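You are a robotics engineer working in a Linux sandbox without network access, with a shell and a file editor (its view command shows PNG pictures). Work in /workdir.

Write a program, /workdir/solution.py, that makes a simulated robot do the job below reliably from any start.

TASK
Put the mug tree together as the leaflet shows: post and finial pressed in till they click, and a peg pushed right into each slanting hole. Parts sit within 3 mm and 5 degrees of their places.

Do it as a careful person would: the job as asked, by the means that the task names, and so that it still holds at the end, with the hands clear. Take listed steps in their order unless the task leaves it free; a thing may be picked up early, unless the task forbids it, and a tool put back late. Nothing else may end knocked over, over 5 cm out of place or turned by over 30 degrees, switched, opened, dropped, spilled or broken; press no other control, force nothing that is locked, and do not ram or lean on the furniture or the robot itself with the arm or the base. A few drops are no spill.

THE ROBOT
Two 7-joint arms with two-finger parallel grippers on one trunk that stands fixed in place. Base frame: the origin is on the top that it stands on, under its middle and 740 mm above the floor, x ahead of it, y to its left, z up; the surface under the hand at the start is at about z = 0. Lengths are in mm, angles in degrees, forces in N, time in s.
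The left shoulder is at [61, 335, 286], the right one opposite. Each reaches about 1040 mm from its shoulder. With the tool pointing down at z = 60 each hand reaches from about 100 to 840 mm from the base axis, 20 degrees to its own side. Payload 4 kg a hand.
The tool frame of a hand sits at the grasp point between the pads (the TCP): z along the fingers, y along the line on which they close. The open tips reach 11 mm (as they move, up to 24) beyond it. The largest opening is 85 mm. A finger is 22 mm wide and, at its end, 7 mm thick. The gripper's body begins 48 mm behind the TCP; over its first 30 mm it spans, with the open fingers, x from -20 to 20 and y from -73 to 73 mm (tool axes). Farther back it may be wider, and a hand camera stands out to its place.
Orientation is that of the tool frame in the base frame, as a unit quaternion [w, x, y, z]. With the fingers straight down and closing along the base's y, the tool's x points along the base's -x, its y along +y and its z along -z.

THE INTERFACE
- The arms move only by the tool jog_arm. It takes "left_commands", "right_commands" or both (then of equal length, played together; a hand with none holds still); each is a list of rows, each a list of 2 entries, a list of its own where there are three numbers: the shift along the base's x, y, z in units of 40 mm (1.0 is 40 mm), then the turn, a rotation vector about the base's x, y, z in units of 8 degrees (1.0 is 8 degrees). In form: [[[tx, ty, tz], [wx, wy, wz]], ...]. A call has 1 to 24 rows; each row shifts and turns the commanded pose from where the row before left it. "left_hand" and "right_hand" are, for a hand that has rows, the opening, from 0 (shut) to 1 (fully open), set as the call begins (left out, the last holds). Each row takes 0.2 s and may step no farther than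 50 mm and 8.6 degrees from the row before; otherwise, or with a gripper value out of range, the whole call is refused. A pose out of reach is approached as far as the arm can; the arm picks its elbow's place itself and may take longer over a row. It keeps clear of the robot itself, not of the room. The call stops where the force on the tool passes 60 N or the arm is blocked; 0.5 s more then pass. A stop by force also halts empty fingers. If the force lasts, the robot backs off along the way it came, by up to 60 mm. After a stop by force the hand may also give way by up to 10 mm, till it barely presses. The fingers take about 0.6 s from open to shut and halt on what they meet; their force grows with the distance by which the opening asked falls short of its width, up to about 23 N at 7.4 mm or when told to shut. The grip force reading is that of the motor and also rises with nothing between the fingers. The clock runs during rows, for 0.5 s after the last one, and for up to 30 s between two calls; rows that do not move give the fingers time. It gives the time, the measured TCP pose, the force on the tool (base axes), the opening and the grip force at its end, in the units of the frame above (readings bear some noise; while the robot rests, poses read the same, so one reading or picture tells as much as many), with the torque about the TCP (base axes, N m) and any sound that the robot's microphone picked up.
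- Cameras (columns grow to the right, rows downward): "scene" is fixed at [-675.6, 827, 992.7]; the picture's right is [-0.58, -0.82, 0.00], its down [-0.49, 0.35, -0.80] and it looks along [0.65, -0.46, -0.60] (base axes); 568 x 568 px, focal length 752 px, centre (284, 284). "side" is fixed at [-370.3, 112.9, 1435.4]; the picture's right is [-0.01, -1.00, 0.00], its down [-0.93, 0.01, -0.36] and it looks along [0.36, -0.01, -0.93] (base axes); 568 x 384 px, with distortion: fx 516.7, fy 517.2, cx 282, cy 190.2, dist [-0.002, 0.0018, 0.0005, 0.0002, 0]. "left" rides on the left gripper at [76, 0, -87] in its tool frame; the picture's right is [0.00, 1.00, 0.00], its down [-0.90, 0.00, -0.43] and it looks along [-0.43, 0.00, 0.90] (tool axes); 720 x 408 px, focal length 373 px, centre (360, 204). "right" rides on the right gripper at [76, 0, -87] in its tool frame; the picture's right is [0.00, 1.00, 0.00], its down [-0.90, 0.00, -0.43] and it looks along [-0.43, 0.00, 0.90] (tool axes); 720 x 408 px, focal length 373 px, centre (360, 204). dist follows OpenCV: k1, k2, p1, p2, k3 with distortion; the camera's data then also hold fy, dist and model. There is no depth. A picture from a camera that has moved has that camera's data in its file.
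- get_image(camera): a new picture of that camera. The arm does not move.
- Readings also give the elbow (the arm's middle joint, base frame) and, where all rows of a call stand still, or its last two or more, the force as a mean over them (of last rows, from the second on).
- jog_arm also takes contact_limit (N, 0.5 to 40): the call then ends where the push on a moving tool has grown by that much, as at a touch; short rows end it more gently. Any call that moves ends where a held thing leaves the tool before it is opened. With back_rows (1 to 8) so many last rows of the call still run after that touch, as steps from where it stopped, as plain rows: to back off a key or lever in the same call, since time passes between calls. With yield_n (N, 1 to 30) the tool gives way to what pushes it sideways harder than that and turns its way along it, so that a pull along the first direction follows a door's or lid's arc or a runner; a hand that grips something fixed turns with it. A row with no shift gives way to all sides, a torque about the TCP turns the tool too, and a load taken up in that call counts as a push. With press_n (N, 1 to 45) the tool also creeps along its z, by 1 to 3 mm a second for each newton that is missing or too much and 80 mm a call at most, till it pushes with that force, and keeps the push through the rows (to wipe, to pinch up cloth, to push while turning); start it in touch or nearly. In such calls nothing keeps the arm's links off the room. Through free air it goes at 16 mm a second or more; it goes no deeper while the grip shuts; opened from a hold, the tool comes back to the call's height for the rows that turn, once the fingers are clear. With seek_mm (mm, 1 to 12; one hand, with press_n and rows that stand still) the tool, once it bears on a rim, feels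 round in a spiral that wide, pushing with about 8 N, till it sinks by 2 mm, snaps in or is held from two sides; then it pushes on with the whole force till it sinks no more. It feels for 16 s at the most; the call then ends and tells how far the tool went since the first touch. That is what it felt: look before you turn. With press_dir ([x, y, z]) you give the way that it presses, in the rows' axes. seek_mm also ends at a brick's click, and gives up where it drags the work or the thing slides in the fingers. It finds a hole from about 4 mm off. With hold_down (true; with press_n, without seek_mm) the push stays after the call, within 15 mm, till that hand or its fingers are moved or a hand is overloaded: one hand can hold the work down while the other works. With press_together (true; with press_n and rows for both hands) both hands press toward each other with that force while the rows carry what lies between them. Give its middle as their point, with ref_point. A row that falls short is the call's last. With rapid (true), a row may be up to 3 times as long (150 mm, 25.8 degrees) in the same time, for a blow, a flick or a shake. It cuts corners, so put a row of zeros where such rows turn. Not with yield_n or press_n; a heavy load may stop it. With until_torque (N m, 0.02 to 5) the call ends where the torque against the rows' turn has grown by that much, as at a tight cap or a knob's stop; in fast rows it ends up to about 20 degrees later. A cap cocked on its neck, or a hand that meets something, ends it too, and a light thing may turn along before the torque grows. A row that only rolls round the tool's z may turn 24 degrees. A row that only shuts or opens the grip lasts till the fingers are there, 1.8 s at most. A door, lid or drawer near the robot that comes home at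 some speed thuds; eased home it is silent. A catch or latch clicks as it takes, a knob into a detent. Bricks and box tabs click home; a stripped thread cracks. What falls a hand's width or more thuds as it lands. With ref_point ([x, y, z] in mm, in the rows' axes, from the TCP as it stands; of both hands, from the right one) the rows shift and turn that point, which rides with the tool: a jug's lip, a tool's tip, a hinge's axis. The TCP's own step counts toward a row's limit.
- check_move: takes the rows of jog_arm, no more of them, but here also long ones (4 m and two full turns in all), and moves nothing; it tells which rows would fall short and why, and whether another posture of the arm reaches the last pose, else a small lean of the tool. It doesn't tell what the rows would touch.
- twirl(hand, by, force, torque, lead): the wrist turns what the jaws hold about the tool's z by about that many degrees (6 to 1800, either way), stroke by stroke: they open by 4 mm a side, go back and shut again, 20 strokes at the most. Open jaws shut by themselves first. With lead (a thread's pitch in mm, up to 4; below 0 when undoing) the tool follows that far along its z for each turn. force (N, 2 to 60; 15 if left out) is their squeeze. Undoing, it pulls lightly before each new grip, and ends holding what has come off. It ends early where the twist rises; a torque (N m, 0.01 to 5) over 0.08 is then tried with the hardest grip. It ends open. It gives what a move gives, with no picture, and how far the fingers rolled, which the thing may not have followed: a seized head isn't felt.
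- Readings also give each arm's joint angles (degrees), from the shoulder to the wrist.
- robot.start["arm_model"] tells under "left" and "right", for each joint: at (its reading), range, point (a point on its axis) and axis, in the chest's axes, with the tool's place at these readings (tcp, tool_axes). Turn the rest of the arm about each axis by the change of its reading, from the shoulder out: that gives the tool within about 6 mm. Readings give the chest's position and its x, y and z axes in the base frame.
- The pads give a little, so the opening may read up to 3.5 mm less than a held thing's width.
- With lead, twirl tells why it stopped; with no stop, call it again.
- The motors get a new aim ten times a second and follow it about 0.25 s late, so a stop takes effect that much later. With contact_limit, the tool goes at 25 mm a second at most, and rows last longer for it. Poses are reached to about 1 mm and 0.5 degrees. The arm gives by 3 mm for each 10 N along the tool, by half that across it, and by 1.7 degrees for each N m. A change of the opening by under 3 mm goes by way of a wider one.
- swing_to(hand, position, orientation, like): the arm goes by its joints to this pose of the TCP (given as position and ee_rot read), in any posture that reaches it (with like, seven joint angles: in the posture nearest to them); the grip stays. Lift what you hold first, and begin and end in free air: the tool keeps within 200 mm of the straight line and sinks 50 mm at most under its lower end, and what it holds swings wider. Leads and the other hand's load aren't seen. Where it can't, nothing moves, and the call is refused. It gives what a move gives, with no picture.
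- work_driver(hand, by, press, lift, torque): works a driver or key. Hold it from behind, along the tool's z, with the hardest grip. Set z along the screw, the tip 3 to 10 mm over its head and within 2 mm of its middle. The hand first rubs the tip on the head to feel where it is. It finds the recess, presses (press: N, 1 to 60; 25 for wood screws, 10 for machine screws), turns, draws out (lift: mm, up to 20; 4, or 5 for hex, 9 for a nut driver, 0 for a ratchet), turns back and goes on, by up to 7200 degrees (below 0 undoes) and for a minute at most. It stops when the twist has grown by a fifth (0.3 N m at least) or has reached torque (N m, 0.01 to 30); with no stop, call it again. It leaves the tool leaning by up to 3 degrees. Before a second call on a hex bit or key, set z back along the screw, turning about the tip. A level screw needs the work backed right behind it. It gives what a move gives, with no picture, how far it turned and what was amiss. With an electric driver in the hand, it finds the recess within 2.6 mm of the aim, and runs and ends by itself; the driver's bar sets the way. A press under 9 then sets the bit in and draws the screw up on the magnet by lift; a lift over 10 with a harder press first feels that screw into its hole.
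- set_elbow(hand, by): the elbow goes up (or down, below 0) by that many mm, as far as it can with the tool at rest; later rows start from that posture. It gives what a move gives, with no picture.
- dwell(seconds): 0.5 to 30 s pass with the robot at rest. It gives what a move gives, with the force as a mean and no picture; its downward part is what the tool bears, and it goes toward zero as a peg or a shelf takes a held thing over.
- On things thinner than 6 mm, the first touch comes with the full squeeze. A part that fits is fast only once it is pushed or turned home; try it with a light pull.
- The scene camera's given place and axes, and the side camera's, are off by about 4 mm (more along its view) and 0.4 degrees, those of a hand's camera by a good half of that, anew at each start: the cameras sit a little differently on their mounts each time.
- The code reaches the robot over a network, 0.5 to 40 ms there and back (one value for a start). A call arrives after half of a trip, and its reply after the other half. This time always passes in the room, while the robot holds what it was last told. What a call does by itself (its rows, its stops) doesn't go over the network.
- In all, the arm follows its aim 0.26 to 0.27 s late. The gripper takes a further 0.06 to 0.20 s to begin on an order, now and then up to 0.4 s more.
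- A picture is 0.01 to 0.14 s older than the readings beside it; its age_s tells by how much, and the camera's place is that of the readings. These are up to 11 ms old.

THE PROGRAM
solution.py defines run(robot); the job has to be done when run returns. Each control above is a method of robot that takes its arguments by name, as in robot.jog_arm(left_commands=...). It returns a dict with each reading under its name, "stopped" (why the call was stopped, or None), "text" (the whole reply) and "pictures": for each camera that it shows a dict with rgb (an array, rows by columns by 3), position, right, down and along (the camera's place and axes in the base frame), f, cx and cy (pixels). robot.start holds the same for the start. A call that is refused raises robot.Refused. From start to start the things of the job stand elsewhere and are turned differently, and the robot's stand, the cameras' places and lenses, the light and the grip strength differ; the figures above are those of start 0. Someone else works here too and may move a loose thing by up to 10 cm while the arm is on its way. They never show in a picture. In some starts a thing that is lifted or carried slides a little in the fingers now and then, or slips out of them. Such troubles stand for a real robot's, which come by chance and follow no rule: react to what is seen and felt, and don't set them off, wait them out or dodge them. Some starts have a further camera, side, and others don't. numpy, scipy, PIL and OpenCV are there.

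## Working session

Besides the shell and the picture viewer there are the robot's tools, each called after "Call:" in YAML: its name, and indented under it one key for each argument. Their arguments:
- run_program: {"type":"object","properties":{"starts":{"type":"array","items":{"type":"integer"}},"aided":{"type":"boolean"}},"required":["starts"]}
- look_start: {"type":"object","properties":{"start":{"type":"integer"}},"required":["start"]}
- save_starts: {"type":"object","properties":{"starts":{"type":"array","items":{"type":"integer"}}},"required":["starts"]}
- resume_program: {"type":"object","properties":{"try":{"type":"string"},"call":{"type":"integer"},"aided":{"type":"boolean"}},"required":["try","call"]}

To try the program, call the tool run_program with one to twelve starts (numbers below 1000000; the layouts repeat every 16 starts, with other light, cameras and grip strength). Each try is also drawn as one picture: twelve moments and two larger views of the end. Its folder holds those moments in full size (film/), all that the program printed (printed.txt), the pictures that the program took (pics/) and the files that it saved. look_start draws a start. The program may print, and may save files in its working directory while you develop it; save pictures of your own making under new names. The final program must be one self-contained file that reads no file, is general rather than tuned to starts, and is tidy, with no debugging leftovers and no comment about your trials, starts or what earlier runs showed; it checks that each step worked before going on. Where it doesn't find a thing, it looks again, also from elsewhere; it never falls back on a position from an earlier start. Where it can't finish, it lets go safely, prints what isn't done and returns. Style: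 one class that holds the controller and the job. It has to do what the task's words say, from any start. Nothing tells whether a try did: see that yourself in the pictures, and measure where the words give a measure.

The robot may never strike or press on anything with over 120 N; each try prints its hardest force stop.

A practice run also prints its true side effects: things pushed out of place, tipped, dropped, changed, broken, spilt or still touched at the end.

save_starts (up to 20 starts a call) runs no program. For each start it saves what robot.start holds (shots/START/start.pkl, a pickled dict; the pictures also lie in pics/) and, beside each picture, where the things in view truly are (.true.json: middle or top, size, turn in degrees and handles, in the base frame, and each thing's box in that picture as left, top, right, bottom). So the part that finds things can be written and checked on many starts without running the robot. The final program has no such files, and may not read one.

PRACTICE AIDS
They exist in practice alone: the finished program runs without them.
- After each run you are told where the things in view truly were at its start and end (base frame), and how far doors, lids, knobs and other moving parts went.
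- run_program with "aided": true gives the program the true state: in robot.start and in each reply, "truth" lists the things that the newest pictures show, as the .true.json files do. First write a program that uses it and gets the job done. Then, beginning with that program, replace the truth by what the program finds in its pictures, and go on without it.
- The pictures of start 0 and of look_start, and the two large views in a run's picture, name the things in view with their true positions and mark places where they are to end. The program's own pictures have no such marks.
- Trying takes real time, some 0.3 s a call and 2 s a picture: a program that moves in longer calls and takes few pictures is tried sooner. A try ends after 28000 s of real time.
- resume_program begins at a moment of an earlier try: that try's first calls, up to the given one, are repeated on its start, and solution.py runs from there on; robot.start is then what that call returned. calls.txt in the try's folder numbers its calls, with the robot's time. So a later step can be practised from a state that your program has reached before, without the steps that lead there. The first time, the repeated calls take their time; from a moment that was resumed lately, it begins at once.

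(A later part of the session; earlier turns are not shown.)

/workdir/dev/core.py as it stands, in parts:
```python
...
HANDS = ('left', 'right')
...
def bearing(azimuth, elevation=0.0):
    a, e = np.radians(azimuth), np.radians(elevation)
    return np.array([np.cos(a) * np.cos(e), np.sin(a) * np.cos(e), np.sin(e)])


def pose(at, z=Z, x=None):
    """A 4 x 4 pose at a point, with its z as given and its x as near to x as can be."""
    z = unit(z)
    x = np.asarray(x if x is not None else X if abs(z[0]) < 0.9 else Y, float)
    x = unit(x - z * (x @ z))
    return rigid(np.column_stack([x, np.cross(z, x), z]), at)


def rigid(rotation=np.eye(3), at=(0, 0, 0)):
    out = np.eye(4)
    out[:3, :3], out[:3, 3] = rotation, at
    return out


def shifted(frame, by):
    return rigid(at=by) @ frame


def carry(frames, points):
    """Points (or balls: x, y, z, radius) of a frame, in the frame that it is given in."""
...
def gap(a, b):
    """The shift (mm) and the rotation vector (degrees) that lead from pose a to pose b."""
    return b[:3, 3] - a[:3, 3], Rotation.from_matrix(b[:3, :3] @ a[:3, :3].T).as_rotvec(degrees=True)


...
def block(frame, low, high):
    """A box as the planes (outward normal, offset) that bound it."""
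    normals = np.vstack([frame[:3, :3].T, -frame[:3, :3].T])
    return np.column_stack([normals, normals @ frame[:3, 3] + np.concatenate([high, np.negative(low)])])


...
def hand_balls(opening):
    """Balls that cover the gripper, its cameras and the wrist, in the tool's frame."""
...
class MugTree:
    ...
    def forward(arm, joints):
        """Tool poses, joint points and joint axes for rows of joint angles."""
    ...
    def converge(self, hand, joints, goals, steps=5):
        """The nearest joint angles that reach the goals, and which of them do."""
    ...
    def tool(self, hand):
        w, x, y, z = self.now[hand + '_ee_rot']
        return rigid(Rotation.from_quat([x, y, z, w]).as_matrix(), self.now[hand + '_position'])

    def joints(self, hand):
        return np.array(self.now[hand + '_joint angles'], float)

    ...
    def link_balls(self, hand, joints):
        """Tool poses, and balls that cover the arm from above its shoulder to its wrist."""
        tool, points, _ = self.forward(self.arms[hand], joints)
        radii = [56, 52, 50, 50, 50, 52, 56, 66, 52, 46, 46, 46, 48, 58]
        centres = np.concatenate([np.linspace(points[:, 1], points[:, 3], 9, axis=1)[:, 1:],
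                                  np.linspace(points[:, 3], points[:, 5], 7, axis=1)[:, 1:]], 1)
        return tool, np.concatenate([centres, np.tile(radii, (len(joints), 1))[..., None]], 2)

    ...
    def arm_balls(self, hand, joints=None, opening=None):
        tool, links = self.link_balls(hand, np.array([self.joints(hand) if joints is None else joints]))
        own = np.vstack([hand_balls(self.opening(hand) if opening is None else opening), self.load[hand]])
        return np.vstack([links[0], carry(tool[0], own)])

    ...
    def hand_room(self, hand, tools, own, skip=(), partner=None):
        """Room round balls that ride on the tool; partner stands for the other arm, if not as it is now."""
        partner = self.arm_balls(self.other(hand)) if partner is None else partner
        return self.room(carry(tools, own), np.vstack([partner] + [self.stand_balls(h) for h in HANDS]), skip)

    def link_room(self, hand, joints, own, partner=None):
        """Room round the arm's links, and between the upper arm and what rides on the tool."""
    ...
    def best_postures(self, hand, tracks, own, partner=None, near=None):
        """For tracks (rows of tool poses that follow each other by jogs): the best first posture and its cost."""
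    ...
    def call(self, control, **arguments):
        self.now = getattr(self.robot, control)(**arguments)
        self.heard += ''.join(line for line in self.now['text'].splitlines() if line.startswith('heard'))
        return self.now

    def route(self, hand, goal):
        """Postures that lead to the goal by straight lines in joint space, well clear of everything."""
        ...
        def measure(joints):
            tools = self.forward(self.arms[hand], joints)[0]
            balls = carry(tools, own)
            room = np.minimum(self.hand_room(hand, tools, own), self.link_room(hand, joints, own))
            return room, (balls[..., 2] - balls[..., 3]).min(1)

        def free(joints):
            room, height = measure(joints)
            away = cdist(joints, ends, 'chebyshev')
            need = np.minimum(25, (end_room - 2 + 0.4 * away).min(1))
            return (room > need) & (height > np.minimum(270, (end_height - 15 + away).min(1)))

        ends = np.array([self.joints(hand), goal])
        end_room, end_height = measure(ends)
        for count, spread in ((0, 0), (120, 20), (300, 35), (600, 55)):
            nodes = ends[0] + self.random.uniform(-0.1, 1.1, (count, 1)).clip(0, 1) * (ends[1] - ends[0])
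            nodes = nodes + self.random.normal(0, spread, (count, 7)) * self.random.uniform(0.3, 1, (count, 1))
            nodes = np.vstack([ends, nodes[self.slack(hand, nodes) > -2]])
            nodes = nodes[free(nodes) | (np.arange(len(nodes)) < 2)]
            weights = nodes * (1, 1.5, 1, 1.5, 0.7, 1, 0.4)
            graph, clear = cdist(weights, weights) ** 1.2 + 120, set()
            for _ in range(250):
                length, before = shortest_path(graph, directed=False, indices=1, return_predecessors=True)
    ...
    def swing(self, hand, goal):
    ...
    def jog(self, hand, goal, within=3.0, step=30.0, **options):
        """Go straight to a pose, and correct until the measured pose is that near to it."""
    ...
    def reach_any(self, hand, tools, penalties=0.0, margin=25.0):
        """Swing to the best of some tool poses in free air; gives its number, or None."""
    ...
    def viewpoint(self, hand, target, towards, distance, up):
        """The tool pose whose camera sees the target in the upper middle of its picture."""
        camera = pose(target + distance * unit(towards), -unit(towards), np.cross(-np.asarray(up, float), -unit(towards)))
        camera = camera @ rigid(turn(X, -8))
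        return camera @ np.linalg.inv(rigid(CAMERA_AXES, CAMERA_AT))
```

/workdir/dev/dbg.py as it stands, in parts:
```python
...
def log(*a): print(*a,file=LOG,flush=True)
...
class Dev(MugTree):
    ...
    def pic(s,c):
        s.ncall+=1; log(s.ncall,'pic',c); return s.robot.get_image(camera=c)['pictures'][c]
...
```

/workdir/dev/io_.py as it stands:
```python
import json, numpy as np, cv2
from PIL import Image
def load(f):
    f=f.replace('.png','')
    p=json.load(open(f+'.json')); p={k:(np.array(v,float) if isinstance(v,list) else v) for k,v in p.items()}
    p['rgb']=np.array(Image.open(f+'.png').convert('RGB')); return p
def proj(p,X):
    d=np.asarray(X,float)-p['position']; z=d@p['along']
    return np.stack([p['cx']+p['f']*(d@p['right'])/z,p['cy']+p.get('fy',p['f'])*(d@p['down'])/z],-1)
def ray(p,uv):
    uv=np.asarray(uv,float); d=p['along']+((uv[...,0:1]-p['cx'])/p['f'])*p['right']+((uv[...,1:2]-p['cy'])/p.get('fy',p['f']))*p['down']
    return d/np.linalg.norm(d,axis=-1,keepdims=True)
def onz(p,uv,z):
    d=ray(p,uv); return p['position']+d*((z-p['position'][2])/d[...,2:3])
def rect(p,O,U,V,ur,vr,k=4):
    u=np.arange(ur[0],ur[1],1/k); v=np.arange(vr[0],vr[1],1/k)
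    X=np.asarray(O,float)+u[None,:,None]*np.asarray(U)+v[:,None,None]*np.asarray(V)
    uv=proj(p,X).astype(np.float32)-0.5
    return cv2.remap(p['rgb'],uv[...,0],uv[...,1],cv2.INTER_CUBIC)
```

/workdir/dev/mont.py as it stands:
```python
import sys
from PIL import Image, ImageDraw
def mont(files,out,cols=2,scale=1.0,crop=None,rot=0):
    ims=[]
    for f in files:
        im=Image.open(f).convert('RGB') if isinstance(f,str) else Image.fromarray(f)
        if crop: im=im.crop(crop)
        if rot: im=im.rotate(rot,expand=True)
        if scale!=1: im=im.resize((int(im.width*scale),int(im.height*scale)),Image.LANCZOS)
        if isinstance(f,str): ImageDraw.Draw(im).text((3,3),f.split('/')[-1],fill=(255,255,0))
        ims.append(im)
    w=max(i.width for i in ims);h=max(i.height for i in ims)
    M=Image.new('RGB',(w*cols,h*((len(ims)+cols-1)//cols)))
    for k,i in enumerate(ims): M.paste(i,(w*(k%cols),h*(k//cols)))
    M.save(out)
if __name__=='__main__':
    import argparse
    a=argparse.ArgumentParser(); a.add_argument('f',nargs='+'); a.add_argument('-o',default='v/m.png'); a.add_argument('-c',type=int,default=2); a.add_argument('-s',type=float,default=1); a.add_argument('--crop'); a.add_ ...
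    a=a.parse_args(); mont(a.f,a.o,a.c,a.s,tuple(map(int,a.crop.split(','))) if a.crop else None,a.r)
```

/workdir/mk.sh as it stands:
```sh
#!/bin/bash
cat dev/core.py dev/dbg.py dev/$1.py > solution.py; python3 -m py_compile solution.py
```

View /workdir/v/m.png

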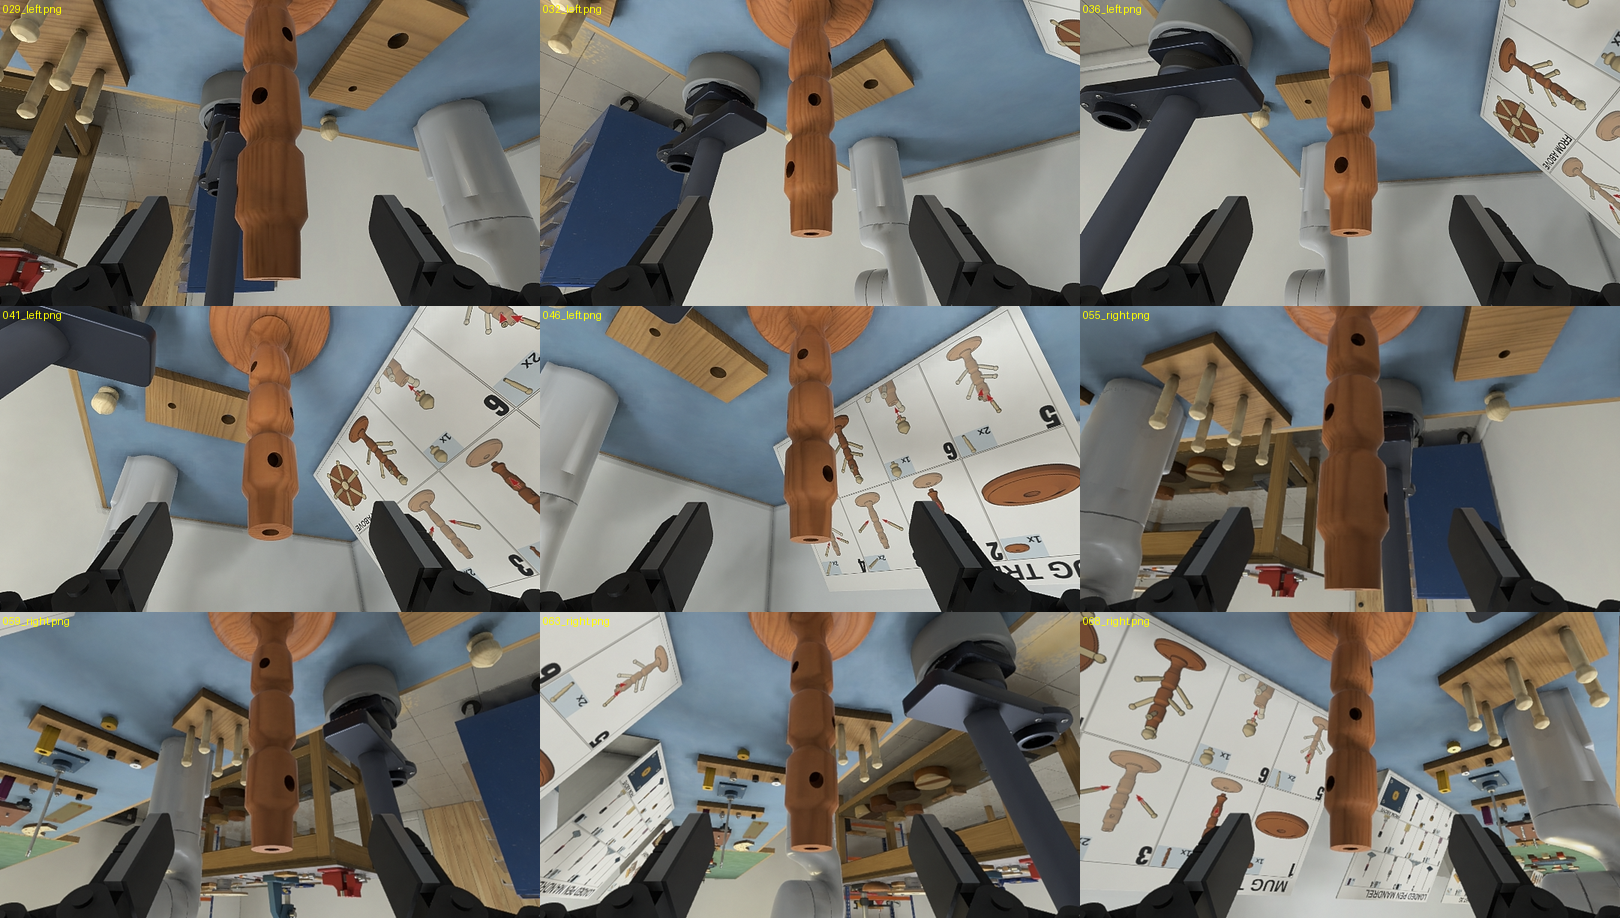

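```bash
cd /workdir; python3 - <<'E'
import pickle
for s in range(16):
    d=pickle.load(open(f'shots/{s}/start.pkl','rb'))
    print(s,[(c,p['rgb'].shape[:2],p['f'],p['cx'],p['cy'],p.get('model'),p.get('dist')) for c,p in d['pictures'].items() if c in('left','right') or p.get('model')not in(None,'radial')][:3] if s%5==0 else [(c,p['f'],p.get('model')) for c,p in d['pictures'].items()])
E
cat > dev/see.py <<'E'

    # ---------------------------------------------------------------- pictures

    def view(self, picture, hand=None, robot_balls=()):
        """A picture with its camera, its colour classes and the robot's balls that may hide things."""
        rgb, focal = picture['rgb'], np.array([picture['f'], picture.get('fy', picture['f'])])
        centre = np.array([picture['cx'], picture['cy']]) - 0.5
        if picture.get('dist') is not None:
            matrix = np.array([[focal[0], 0, centre[0]], [0, focal[1], centre[1]], [0, 0, 1]])
            rgb = cv2.undistort(rgb, matrix, np.asarray(picture['dist'], float))
        axes = np.column_stack([picture['right'], picture['down'], picture['along']])
        return dict(rgb=rgb.astype(np.float32), focal=focal, centre=centre, hand=hand, robot=np.reshape(robot_balls, (-1, 4)),
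                    given=rigid(Rotation.from_matrix(axes).as_matrix(), picture['position']))

    def camera(self, view):
        return view['given'] @ self.mount[view['hand']] if view['hand'] else view['given']

    def project(self, view, points):
        local = carry(np.linalg.inv(self.camera(view)), points)
        return view['centre'] + view['focal'] * local[..., :2] / np.maximum(local[..., 2:], 1)

    @staticmethod
    def sample(image, pixels, border=0):
        flat = np.asarray(pixels, np.float32).reshape(-1, 2)
        padded = np.resize(flat, (len(flat) // 1000 + 1, 1000, 2))
        values = cv2.remap(image, padded, None, cv2.INTER_LINEAR, borderValue=(border,) * 3)
        return values.reshape((-1,) + image.shape[2:])[:len(flat)].reshape(pixels.shape[:-1] + image.shape[2:])

    def calibrate(self, hand, views):
        """Find how the camera really sits on the hand, from features that several views share."""
        sift, found = cv2.SIFT_create(1500, contrastThreshold=0.015, enable_precise_upscale=True), []
        for view in views:
            keys, marks = sift.detectAndCompute(cv2.cvtColor(view['rgb'].astype(np.uint8), cv2.COLOR_RGB2GRAY),
                                                view.get('clear'))
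            rays = (np.array([key.pt for key in keys]).reshape(-1, 2) - view['centre']) / view['focal']
            found.append((np.column_stack([rays, np.ones(len(rays))]), marks))
        pairs = []
        for a, b in itertools.combinations(range(len(views)), 2):
            matches = cv2.BFMatcher().knnMatch(found[a][1], found[b][1], k=2)
            good = np.array([(m.queryIdx, m.trainIdx) for m, n in matches if m.distance < 0.75 * n.distance])
            if len(good) > 10:
                pairs.append((a, b, found[a][0][good[:, 0]], found[b][0][good[:, 1]]))

        def mount(p):
            return rigid(Rotation.from_rotvec(p[3:], degrees=True).as_matrix(), p[:3])

        def misses(p):
            out = []
            for a, b, first, second in pairs:
                between = np.linalg.inv(views[b]['given'] @ mount(p)) @ views[a]['given'] @ mount(p)
                essential = np.cross(between[:3, 3], between[:3, :3].T).T
                ahead, back = first @ essential.T, second @ essential
                out.append((ahead * second).sum(1) / np.linalg.norm(np.hstack([ahead[:, :2], back[:, :2]]), axis=1))
            return np.concatenate(out) * views[0]['focal'][0]

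        p = np.zeros(6)
        for limit in (12.0, 2.0, 0.8):
            inside = np.abs(misses(p)) < limit
            p = least_squares(lambda p: np.append(misses(p)[inside], p / (4, 4, 4, 0.5, 0.5, 0.5)), p,
                              loss='cauchy', f_scale=limit / 2.5).x
        self.mount[hand] = mount(p)
        self.dbg = (p, inside.sum(), len(inside), np.std(misses(p)[inside]), [(a,b,len(f),round(float(np.median(m)),2)) for (a,b,f,_),m in zip(pairs,np.split(misses(p),np.cumsum([len(x[2]) for x in pairs])))])
        return inside.sum()
E
cat > dev/off.py <<'E'
import sys,glob,pickle,time,os,subprocess
sys.path.insert(0,'/workdir/dev'); sys.path.insert(0,'/workdir')
from io_ import load
from mont import mont
import numpy as np, cv2
np.set_printoptions(precision=2, suppress=True, linewidth=200)
def offline(start,*files):
    src=''.join(open('/workdir/dev/'+f+'.py').read() for f in files)
    g={}; exec(compile(src,'src','exec'),g)
    class R: pass
    R.start=pickle.load(open(f'/workdir/shots/{start}/start.pkl','rb')); R.Refused=KeyError
    return g,g['MugTree'](R)
E
cat > t5.py <<'E'
import sys; sys.path.insert(0,'dev')
from off import *
g,s=offline(0,'core','see')
for h in ('left','right'):
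    fs=sorted(glob.glob(f'runs/007_start0/pics/*_{h}.png'))[1:]
    vs=[s.view(load(f),h) for f in fs]; t=time.time(); s.calibrate(h,vs); print(h,s.dbg,time.time()-t)
fs=sorted(glob.glob(f'runs/002_start0/pics/*_right.png'))
vs=[s.view(load(f),'right') for f in fs]; t=time.time(); s.calibrate('right',vs); print(s.dbg[:4],time.time()-t)
E
python3 t5.py
```

```text
0 [('right', (408, 720), 372.9, 360.0, 204.0, None, None), ('left', (408, 720), 372.9, 360.0, 204.0, None, None)]
1 [('scene', 530.3, None), ('right', 372.9, None), ('left', 372.9, None), ('side', 516.7, 'radial')]
2 [('scene', 780.3, None), ('right', 372.9, None), ('left', 372.9, None), ('side', 450.8, 'radial')]
3 [('scene', 644.4, None), ('right', 372.9, None), ('left', 372.9, None), ('side', 496.0, 'radial')]
4 [('scene', 591.0, None), ('right', 372.9, None), ('left', 372.9, None), ('side', 516.7, 'radial')]
5 [('right', (408, 720), 372.9, 360.0, 204.0, None, None), ('left', (408, 720), 372.9, 360.0, 204.0, None, None)]
6 [('scene', 780.3, None), ('right', 372.9, None), ('left', 372.9, None), ('side', 494.2, 'radial')]
7 [('scene', 581.7, None), ('right', 372.9, None), ('left', 372.9, None), ('side', 444.5, 'radial')]
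8 [('scene', 780.3, None), ('right', 372.9, None), ('left', 372.9, None), ('side', 464.2, 'radial')]
9 [('scene', 780.3, None), ('right', 372.9, None), ('left', 372.9, None), ('side', 453.1, 'radial')]
10 [('right', (408, 720), 372.9, 360.0, 204.0, None, None), ('left', (408, 720), 372.9, 360.0, 204.0, None, None)]
11 [('scene', 281.0, None), ('right', 372.9, None), ('left', 372.9, None), ('side', 363.8, 'radial')]
12 [('scene', 595.1, None), ('right', 372.9, None), ('left', 372.9, None), ('side', 409.5, 'radial')]
13 [('scene', 582.1, None), ('right', 372.9, None), ('left', 372.9, None), ('side', 516.7, 'radial')]
14 [('scene', 564.2, None), ('right', 372.9, None), ('left', 372.9, None), ('side', 461.1, 'radial')]
15 [('right', (408, 720), 372.9, 360.0, 204.0, None, None), ('left', (408, 720), 372.9, 360.0, 204.0, None, None)]
left (array([-0.6 , -0.86,  7.55, -0.12, -0.03,  0.4 ]), np.int64(155), 464, np.float64(0.2751894502903661), [(0, 1, 42, -31.97), (0, 2, 30, -46.68), (0, 3, 39, -11.9), (0, 4, 29, -0.26), (1, 2, 51, -0.26), (1, 3, 33, 0.32), (1, 4, 20, 1.3), (2, 3, 74, -0.14), (2, 4, 31, 1.15), (3, 4, 115, 0.1)]) 2.7973783016204834
right (array([-0.92, -0.09, -0.09, -0.05, -0.03, -0.32]), np.int64(126), 513, np.float64(0.34819136922761995), [(0, 1, 113, 0.23), (0, 2, 64, 40.11), (0, 3, 54, 12.97), (1, 2, 107, -0.1), (1, 3, 82, -1.06), (2, 3, 93, 0.11)]) 2.4979093074798584
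(array([-1.18, -2.51,  0.98, -0.15, -0.02, -0.28]), np.int64(1705), 5107, np.float64(0.3461483203642655)) 6.149290561676025
```

```bash
cd /workdir; cat > dev/e2.py <<'E'
def run(robot):
    s=Dev(robot); shots=[]
    def shot(c,p=None):
        if p is None:
            if c in HANDS: s.call('dwell',seconds=0.5)
            p=s.pic(c)
        shots.append((c,p,{k:v for k,v in s.now.items() if k not in('pictures','arm_model')}))
    for c,p in robot.start['pictures'].items(): shot(c,p)
    foot=np.array([t for t in robot.start['truth'] if 'foot' in t['name']][0]['centre'])
    for h in HANDS: s.jog(h,shifted(s.tool(h),(0,0,max(10,400-s.tool(h)[2,3]))),10,45)
    b=np.vstack([s.arm_balls(h) for h in HANDS])
    s.solids['side wall']=np.array([[0,1.,0,min(-530,(b[:,1]-b[:,3]).min()-30)]]); s.solids['front wall']=np.array([[-1.,0,0,-600]])
    s.solids['unseen']=block(np.eye(4),(130,-2000,0),(2000,2000,270))
    def overhead(h):
        y=300 if h=='left' else -300
        c=[(x,dy,up) for x in (270,320) for dy in (0,-40,40) for up in (X,-X)]
        k=s.reach_any(h,[s.viewpoint(h,np.array([x-60,y+dy,0]),[60,0,620],620,up) for x,dy,up in c],np.array([abs(dy)/200 for _,dy,_ in c])); log('overhead',h,None if k is None else c[k])
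    for h in HANDS: overhead(h)
    for h in HANDS: shot(h)
    shot('scene')
    if 'side' in robot.start['pictures']: shot('side')
    s.solids['side wall']=np.array([[0,1.,0,-545 if foot[1]>-300 else -1045]])
    for h in HANDS:
        if foot[1]<-300 and h=='left':
            s.reach_any('right',[pose([350,-700,450],-Z,bearing(a)) for a in range(0,360,45)])
        home=s.joints(h); done=[s.tool(h)]
        for i in range(5):
            c=[s.viewpoint(h,foot*[1,1,0]+[30,0,0],bearing(s.random.uniform(0,360),s.random.uniform(55,85)),s.random.uniform(440,500),bearing(s.random.uniform(0,360))) for _ in range(80)]
            pen=np.array([-min(50,min(np.linalg.norm(gap(t,d)[1]) for d in done))/40-min(30,min(np.degrees(np.arccos(t[:3,2]@d[:3,2])) for d in done))/40 for t in c])
            t=time.time(); k=s.reach_any(h,c,pen); log('view',h,k,time.time()-t)
            if k is not None: done.append(c[k]); shot(h)
        s.swing(h,home)
    pickle.dump(shots,open('shots.pkl','wb'))
E
./mk.sh e2
```

```text
(no output)
```

Call:
run_program:
  starts: [16,31]
  aided: true

```text
start 16: the program ran to its end; ended at 102 s after 34 calls; force stops 0; side effects: none; picture: runs/008_start16/film.png
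truly, at the start (base frame, mm): mug tree foot middle [175.0, 17.0, 11.0], turned 95.0 degrees; maple peg middle [3.0, 221.0, 45.0], turned -81.0 degrees; maple peg middle [11.0, 167.0, 45.0], turned -81.0 degrees; maple peg middle [57.0, 229.0, 45.0], turned -81.0 degrees; maple peg middle [65.0, 176.0, 45.0], turned -81.0 degrees; maple peg middle [111.0, 238.0, 45.0], turned -81.0 degrees; maple peg middle [120.0, 184.0, 45.0], turned -81.0 degrees; mug tree post middle [232.0, -262.0, 120.0], turned 161.0 degrees; maple finial middle [0.0, -144.0, 24.0], turned -46.0 degrees; leaflet middle [447.0, 570.0, 133.0], turned -90.0 degrees; leaflet middle [427.0, -17.0, 133.0], turned -83.0 degrees; purple pen blank middle [255.0, 720.0, 44.0], turned -90.0 degrees; yellow pen blank middle [255.0, 420.0, 40.0], turned -90.0 degrees; left peg board middle [183.0, 720.0, 20.0], turned -90.0 degrees; end bushing middle [207.0, 420.0, 27.0], turned -90.0 degrees; right peg board middle [183.0, 420.0, 20.0], turned -90.0 degrees
truly, at the end (base frame, mm): mug tree foot middle [175.0, 17.0, 11.0], turned 95.0 degrees; maple peg middle [3.0, 221.0, 45.0], turned -81.0 degrees; maple peg middle [11.0, 167.0, 45.0], turned -81.0 degrees; maple peg middle [57.0, 229.0, 45.0], turned -81.0 degrees; maple peg middle [65.0, 176.0, 45.0], turned -81.0 degrees; maple peg middle [111.0, 238.0, 45.0], turned -81.0 degrees; maple peg middle [120.0, 184.0, 45.0], turned -81.0 degrees; mug tree post middle [232.0, -262.0, 120.0], turned 161.0 degrees; maple finial middle [0.0, -144.0, 24.0], turned -46.0 degrees; leaflet middle [427.0, -17.0, 133.0], turned -83.0 degrees
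swing failed no clear way for the right arm
swing failed no clear way for the right arm
swing failed no clear way for the right arm
swing failed no clear way for the right arm
swing failed no clear way for the right arm
swing failed no clear way for the right arm
swing failed no clear way for the right arm
swing failed no clear way for the right arm
swing failed no clear way for the right arm
swing failed no clear way for the right arm
swing failed no clear way for the right arm
swing failed no clear way for the right arm
swing failed no clear way for the right arm
swing failed no clear way for the right arm
swing failed no clear way for the right arm
swing failed no clear way for the right arm
swing failed no clear way for the right arm
swing failed no clear way for the right arm

start 31: the program ran to its end; ended at 74 s after 25 calls; force stops 0; side effects: none; picture: runs/008_start31/film.png
truly, at the start (base frame, mm): mug tree foot middle [205.0, -441.0, 11.0], turned -22.0 degrees; maple peg middle [148.0, -241.0, 45.0], turned -78.0 degrees; maple peg middle [159.0, -293.0, 45.0], turned -78.0 degrees; maple peg middle [201.0, -229.0, 45.0], turned -78.0 degrees; maple peg middle [213.0, -282.0, 45.0], turned -78.0 degrees; maple peg middle [255.0, -218.0, 45.0], turned -78.0 degrees; maple peg middle [267.0, -270.0, 45.0], turned -78.0 degrees; mug tree post middle [214.0, -722.0, 120.0], turned 105.0 degrees; maple finial middle [114.0, -778.0, 24.0], turned -180.0 degrees; leaflet middle [449.0, -496.0, 133.0], turned -80.0 degrees; leaflet middle [447.0, 70.0, 133.0], turned -90.0 degrees; dowel board middle [207.0, -255.0, 9.0], turned -78.0 degrees; yellow pen blank middle [255.0, -80.0, 40.0], turned -90.0 degrees
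truly, at the end (base frame, mm): mug tree foot middle [205.0, -441.0, 11.0], turned -22.0 degrees; maple peg middle [148.0, -241.0, 45.0], turned -78.0 degrees; maple peg middle [159.0, -293.0, 45.0], turned -78.0 degrees; maple peg middle [201.0, -229.0, 45.0], turned -78.0 degrees; maple peg middle [213.0, -282.0, 45.0], turned -78.0 degrees; maple peg middle [255.0, -218.0, 45.0], turned -78.0 degrees; maple peg middle [267.0, -270.0, 45.0], turned -78.0 degrees; mug tree post middle [214.0, -722.0, 120.0], turned 105.0 degrees; maple finial middle [114.0, -778.0, 24.0], turned -180.0 degrees; leaflet middle [449.0, -496.0, 133.0], turned -80.0 degrees
swing failed no clear way for the right arm
swing failed no clear way for the right arm
swing failed no clear way for the right arm
swing failed no clear way for the left arm
swing failed no clear way for the left arm
swing failed no clear way for the right arm
swing failed no clear way for the right arm
swing failed no clear way for the right arm
swing failed no clear way for the right arm
swing failed no clear way for the right arm
swing failed no clear way for the right arm
swing failed no clear way for the right arm
swing failed no clear way for the right arm
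swing failed no clear way for the right arm
swing failed no clear way for the right arm
swing failed no clear way for the right arm
swing failed no clear way for the right arm
swing failed no clear way for the right arm
swing failed no clear way for the right arm
swing failed no clear way for the right arm
```

```bash
cd /workdir; R=$(ls -d runs/* | tail -1); grep -E "view|overh|stopp|leant" $R/log.txt | cut -c1-200 | tail -50; ls $R; python3 dev/mont.py -c 4 -s 0.55 $(ls $R/pics/*{left,right}.png | sort| tail -n +3)
```

```text
overhead left (320, 0, array([1., 0., 0.]))
overhead right None
view left 27 4.911733865737915
view left 47 5.295746803283691
view left None 0.010144472122192383
view left None 1.2228424549102783
view left None 0.008112907409667969
view right None 10.966306924819946
view right None 9.954475402832031
view right None 11.343957901000977
view right None 10.208462953567505
view right None 6.438022613525391
calls.txt
film
film.png
log.txt
pics
printed.txt
shots.pkl
solution.py
```

View /workdir/v/m.png

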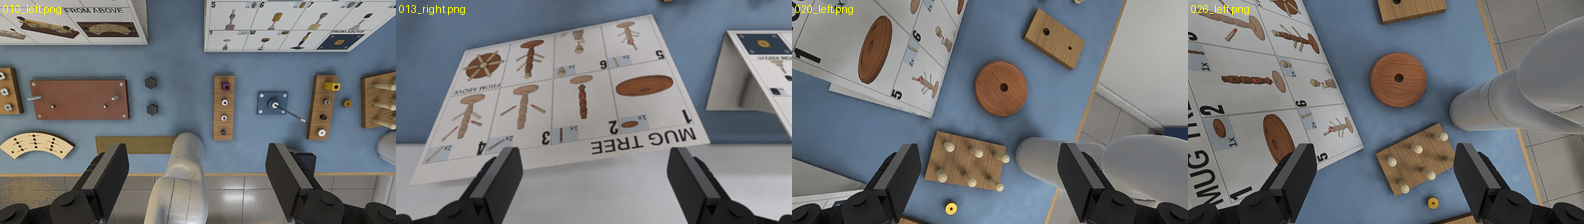

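```bash
cd /workdir; cat > t6.py <<'E'
import sys; sys.path.insert(0,'dev')
from off import *
g,s=offline(0,'core','see'); globals().update(g)
h='right'
q0=s.joints(h); own=hand_balls(85)
T=np.array([s.viewpoint(h,np.array([210,-300,0]),[60,0,620],620,up) for up in (X,-X)])
q,c=s.best_postures(h,T[:,None],own); print(q0,q,c)
for qq in q:
    Q=np.linspace(q0,qq,8); tools=s.forward(s.arms[h],Q)[0]
    print(s.hand_room(h,tools,own),s.link_room(h,Q,own),tools[:,2,3])
    try: print(s.route(h,qq))
    except Exception as e: print(e)
E
python3 t6.py; head -12 runs/008_start16/log.txt | cut -c1-200
```

```text
[ 52.3  25.6   2.7  69.4  -1.3  85.  130.1] [[0. 0. 0. 0. 0. 0. 0.]
 [0. 0. 0. 0. 0. 0. 0.]] [inf inf]
[182.65 189.69 235.1  346.47 469.07 529.16 472.27 385.92] [157.28 226.99 235.15 242.34 248.09 250.41 251.84 252.32] [ 328.3   444.05  610.81  807.53 1006.01 1175.87 1290.19 1330.51]
[[ 52.3  25.6   2.7  69.4  -1.3  85.  130.1]
 [  0.    0.    0.    0.    0.    0.    0. ]]
[182.65 189.69 235.1  346.47 469.07 529.16 472.27 385.92] [157.28 226.99 235.15 242.34 248.09 250.41 251.84 252.32] [ 328.3   444.05  610.81  807.53 1006.01 1175.87 1290.19 1330.51]
[[ 52.3  25.6   2.7  69.4  -1.3  85.  130.1]
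 [  0.    0.    0.    0.    0.    0.    0. ]]
1 jog_arm left {} t=1.2 [406.3, 613.0, 401.4] F [0.7, -0.5, -0.9] o 85.0 q [-34, 18, 8, 67, -2, 95, -138]  
2 jog_arm right {} t=2.1 [376.4, 4.6, 399.3] F [-0.2, 0.0, 0.7] o 85.2 q [48, 20, 3, 64, -1, 95, 134]  
3 swing_to left {} t=5.5 [141.0, 589.4, 544.1] F [0.9, 0.6, -0.1] o 85.0 q [-57, -8, 19, 70, -4, 109, -161] dq [ 0.66 -0.19  0.65  0.12 -0.06 -0.16 -0.06] 
4 swing_to left {} t=10.0 [261.4, 456.8, 531.7] F [-0.5, 0.3, -0.5] o 85.0 q [-25, -14, 8, 77, -1, 107, -85] dq [-2.53  0.28 -1.6  -0.12 -0.68  0.18  0.91] 
5 swing_to left {} t=14.5 [263.4, 300.0, 516.0] F [0.6, 0.5, 0.6] o 85.0 q [10, -20, -1, 84, 2, 104, -10] dq [-2.21 -0.06 -0.95  0.04 -0.7  -0.18  1.28] 
overhead left (320, 0, array([1., 0., 0.]))
overhead right None
6 dwell right {'seconds': 0.5} t=19.9 [376.1, 4.8, 398.9] F [0.3, 0.1, -0.1] o 85.2 q [48, 20, 3, 64, -1, 95, 134]  
7 pic left
8 dwell right {'seconds': 0.5} t=21.0 [376.1, 4.8, 398.9] F [-0.3, 0.1, -0.2] o 85.2 q [48, 20, 3, 64, -1, 95, 134]  
9 pic right
10 pic scene
```

```bash
cd /workdir; cat >> dev/off.py <<'E'
from scipy.spatial.transform import Rotation
class Fake:
    """kinematic stand-in"""
    class Refused(Exception): pass
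    def __init__(s,start):
        import json
        s.start=pickle.load(open(f'/workdir/shots/{start}/start.pkl','rb')); s.now=dict(s.start); s.m=None
        seen={}
        for f in glob.glob(f'/workdir/shots/{start}/pics/*.true.json'):
            for t in json.load(open(f))['things']: seen[t['name'],tuple(t['centre'])]=t
        s.start['truth']=list(seen.values()); s.nswing=0
    def put(s,h,q):
        T=s.m.forward(s.m.arms[h],np.array([q]))[0][0]; x,y,z,w=Rotation.from_matrix(T[:3,:3]).as_quat()
        s.now=dict(s.now); s.now.update({h+'_position':T[:3,3].round(1).tolist(),h+'_ee_rot':[w,x,y,z],h+'_joint angles':list(q),'text':'','stopped':None}); s.now['time_s']+=1; return s.now
    def swing_to(s,hand,position,orientation,like): s.nswing+=1; return s.put(hand,like)
    def dwell(s,seconds): return s.now
    def get_image(s,camera): return s.start
    def jog_arm(s,**k):
        for h in('left','right'):
            if h+'_commands' in k:
                q=np.array(s.now[h+'_joint angles'],float)[None]; T=s.m.forward(s.m.arms[h],q)[0][0]
                for t,w in k[h+'_commands']:
                    T[:3,3]+=np.array(t)*40; T[:3,:3]=Rotation.from_rotvec(np.array(w)*8,degrees=True).as_matrix()@T[:3,:3]
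                    q,_=s.m.converge(h,q,T,4)
                s.put(h,q[0])
                if h+'_hand' in k: s.now[h+'_opening']=85*k[h+'_hand']
        return s.now
E
cat > t6.py <<'E'
import sys; sys.path.insert(0,'dev')
from off import *
g,_=offline(0,'core','see'); globals().update(g)
R=Fake(0); s=MugTree(R); R.m=s
s.now=R.put('left',[10, -20, -1, 84, 2, 104, -10]); s.now=R.put('right',[48, 20, 3, 64, -1, 95, 134])
s.solids['side wall']=np.array([[0,1.,0,-530]]); s.solids['front wall']=np.array([[-1.,0,0,-600]])
s.solids['unseen']=block(np.eye(4),(130,-2000,0),(2000,2000,270))
h='right'
q0=s.joints(h); own=hand_balls(85)
T=np.array([s.viewpoint(h,np.array([260,-300,0]),[60,0,620],620,up) for up in (X,-X)])
q,c=s.best_postures(h,T[:,None],own); print(q0,q,c)
for qq in q[:1]:
    Q=np.linspace(q0,qq,8); tools=s.forward(s.arms[h],Q)[0]
    print(s.hand_room(h,tools,own),s.link_room(h,Q,own),tools[:,2,3])
    try: print(s.route(h,qq))
    except Exception as e: print(e)
E
python3 t6.py
```

```text
[ 48.  20.   3.  64.  -1.  95. 134.] [[ 12.11 -19.52   0.25  83.75   2.6  104.05 -10.97]
 [  0.     0.     0.     0.     0.     0.     0.  ]] [1.48  inf]
[122.9  149.49 162.35 165.59 186.5  215.67 188.27 154.37] [ 9.22 10.75 11.79 12.32 13.65 18.95 24.49 30.1 ] [404.56 432.44 456.47 476.54 492.57 504.53 512.41 516.28]
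no clear way for the right arm
```

```bash
cd /workdir; python3 - <<'E'
s=open('dev/core.py').read()
s=s.replace("""            tools = self.forward(self.arms[hand], joints)[0]
            balls = carry(tools, own)
""","""            tools, links = self.link_balls(hand, joints)
            balls = np.concatenate([carry(tools, own), links[:, 3:]], 1)
""")
s=s.replace("need = np.minimum(25, (end_room","need = np.minimum(margin, (end_room")
s=s.replace("for count, spread in ((0, 0), (120, 20), (300, 35), (600, 55)):","for count, spread, margin in ((0, 0, 25), (120, 20, 25), (250, 35, 18), (500, 55, 12)):")
open('dev/core.py','w').write(s)
s=open('dev/e2.py').read()
s=s.replace("    s.solids['unseen']=block(np.eye(4),(130,-2000,0),(2000,2000,270))\n","")
a=s.index("        c=[(x,dy,up)"); b=s.index("    for h in HANDS: overhead")
s=s[:a]+"""        c=[pose([x,y,520],bearing(180,-e),-X) for x in (280,240) for e in (80,85,90)]+[pose([x,y,520],bearing(0,-e),X) for x in (200,240) for e in (75,85)]
        k=s.reach_any(h,c); log('overhead',h,k)
"""+s[b:]
s=s.replace("foot*[1,1,0]+[30,0,0]","np.array([foot[0]+30,np.clip(foot[1],*(s.arms[h]['points'][0,1]+np.array([-500,500]))),0])").replace("range(80)]","range(200)]\n            c=[t for t in c if (carry(t,hand_balls(85))@[0,0,1,-1]).min()>290]")
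open('dev/e2.py','w').write(s)
E
./mk.sh e2; cat > fake_run.py <<'E'
import sys; sys.path.insert(0,'dev')
from off import *
import solution as S
for st in map(int,sys.argv[1:]):
    R=Fake(st); old=S.Dev.__init__
    def init(s,r,old=old): r.m=s; old(s,r)
    S.Dev.__init__=init; t=time.time(); S.run(R); S.Dev.__init__=old; print(st,'swings',R.nswing,time.time()-t)
E
python3 fake_run.py 0 15; grep -E "view|overh" log.txt
```

```text
0 swings 19 5.71015739440918
15 swings 22 5.249976873397827
overhead left 8
overhead right 8
view left 28 0.27724289894104004
view left 86 0.2821388244628906
view left 37 0.2892134189605713
view left 123 0.26658153533935547
view left 86 0.29534387588500977
view right 149 0.28664541244506836
view right 86 0.338076114654541
view right 52 0.3146963119506836
view right 115 0.32880663871765137
view right 25 0.27402710914611816
overhead left 8
overhead right 8
view left 12 0.2642862796783447
view left 53 0.25251054763793945
view left 29 0.21016502380371094
view left 42 0.2974069118499756
view left 88 0.24222373962402344
view right 108 0.2663905620574951
view right 145 0.2899332046508789
view right 111 0.2655925750732422
view right 90 0.2624499797821045
view right 4 0.23819303512573242
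```

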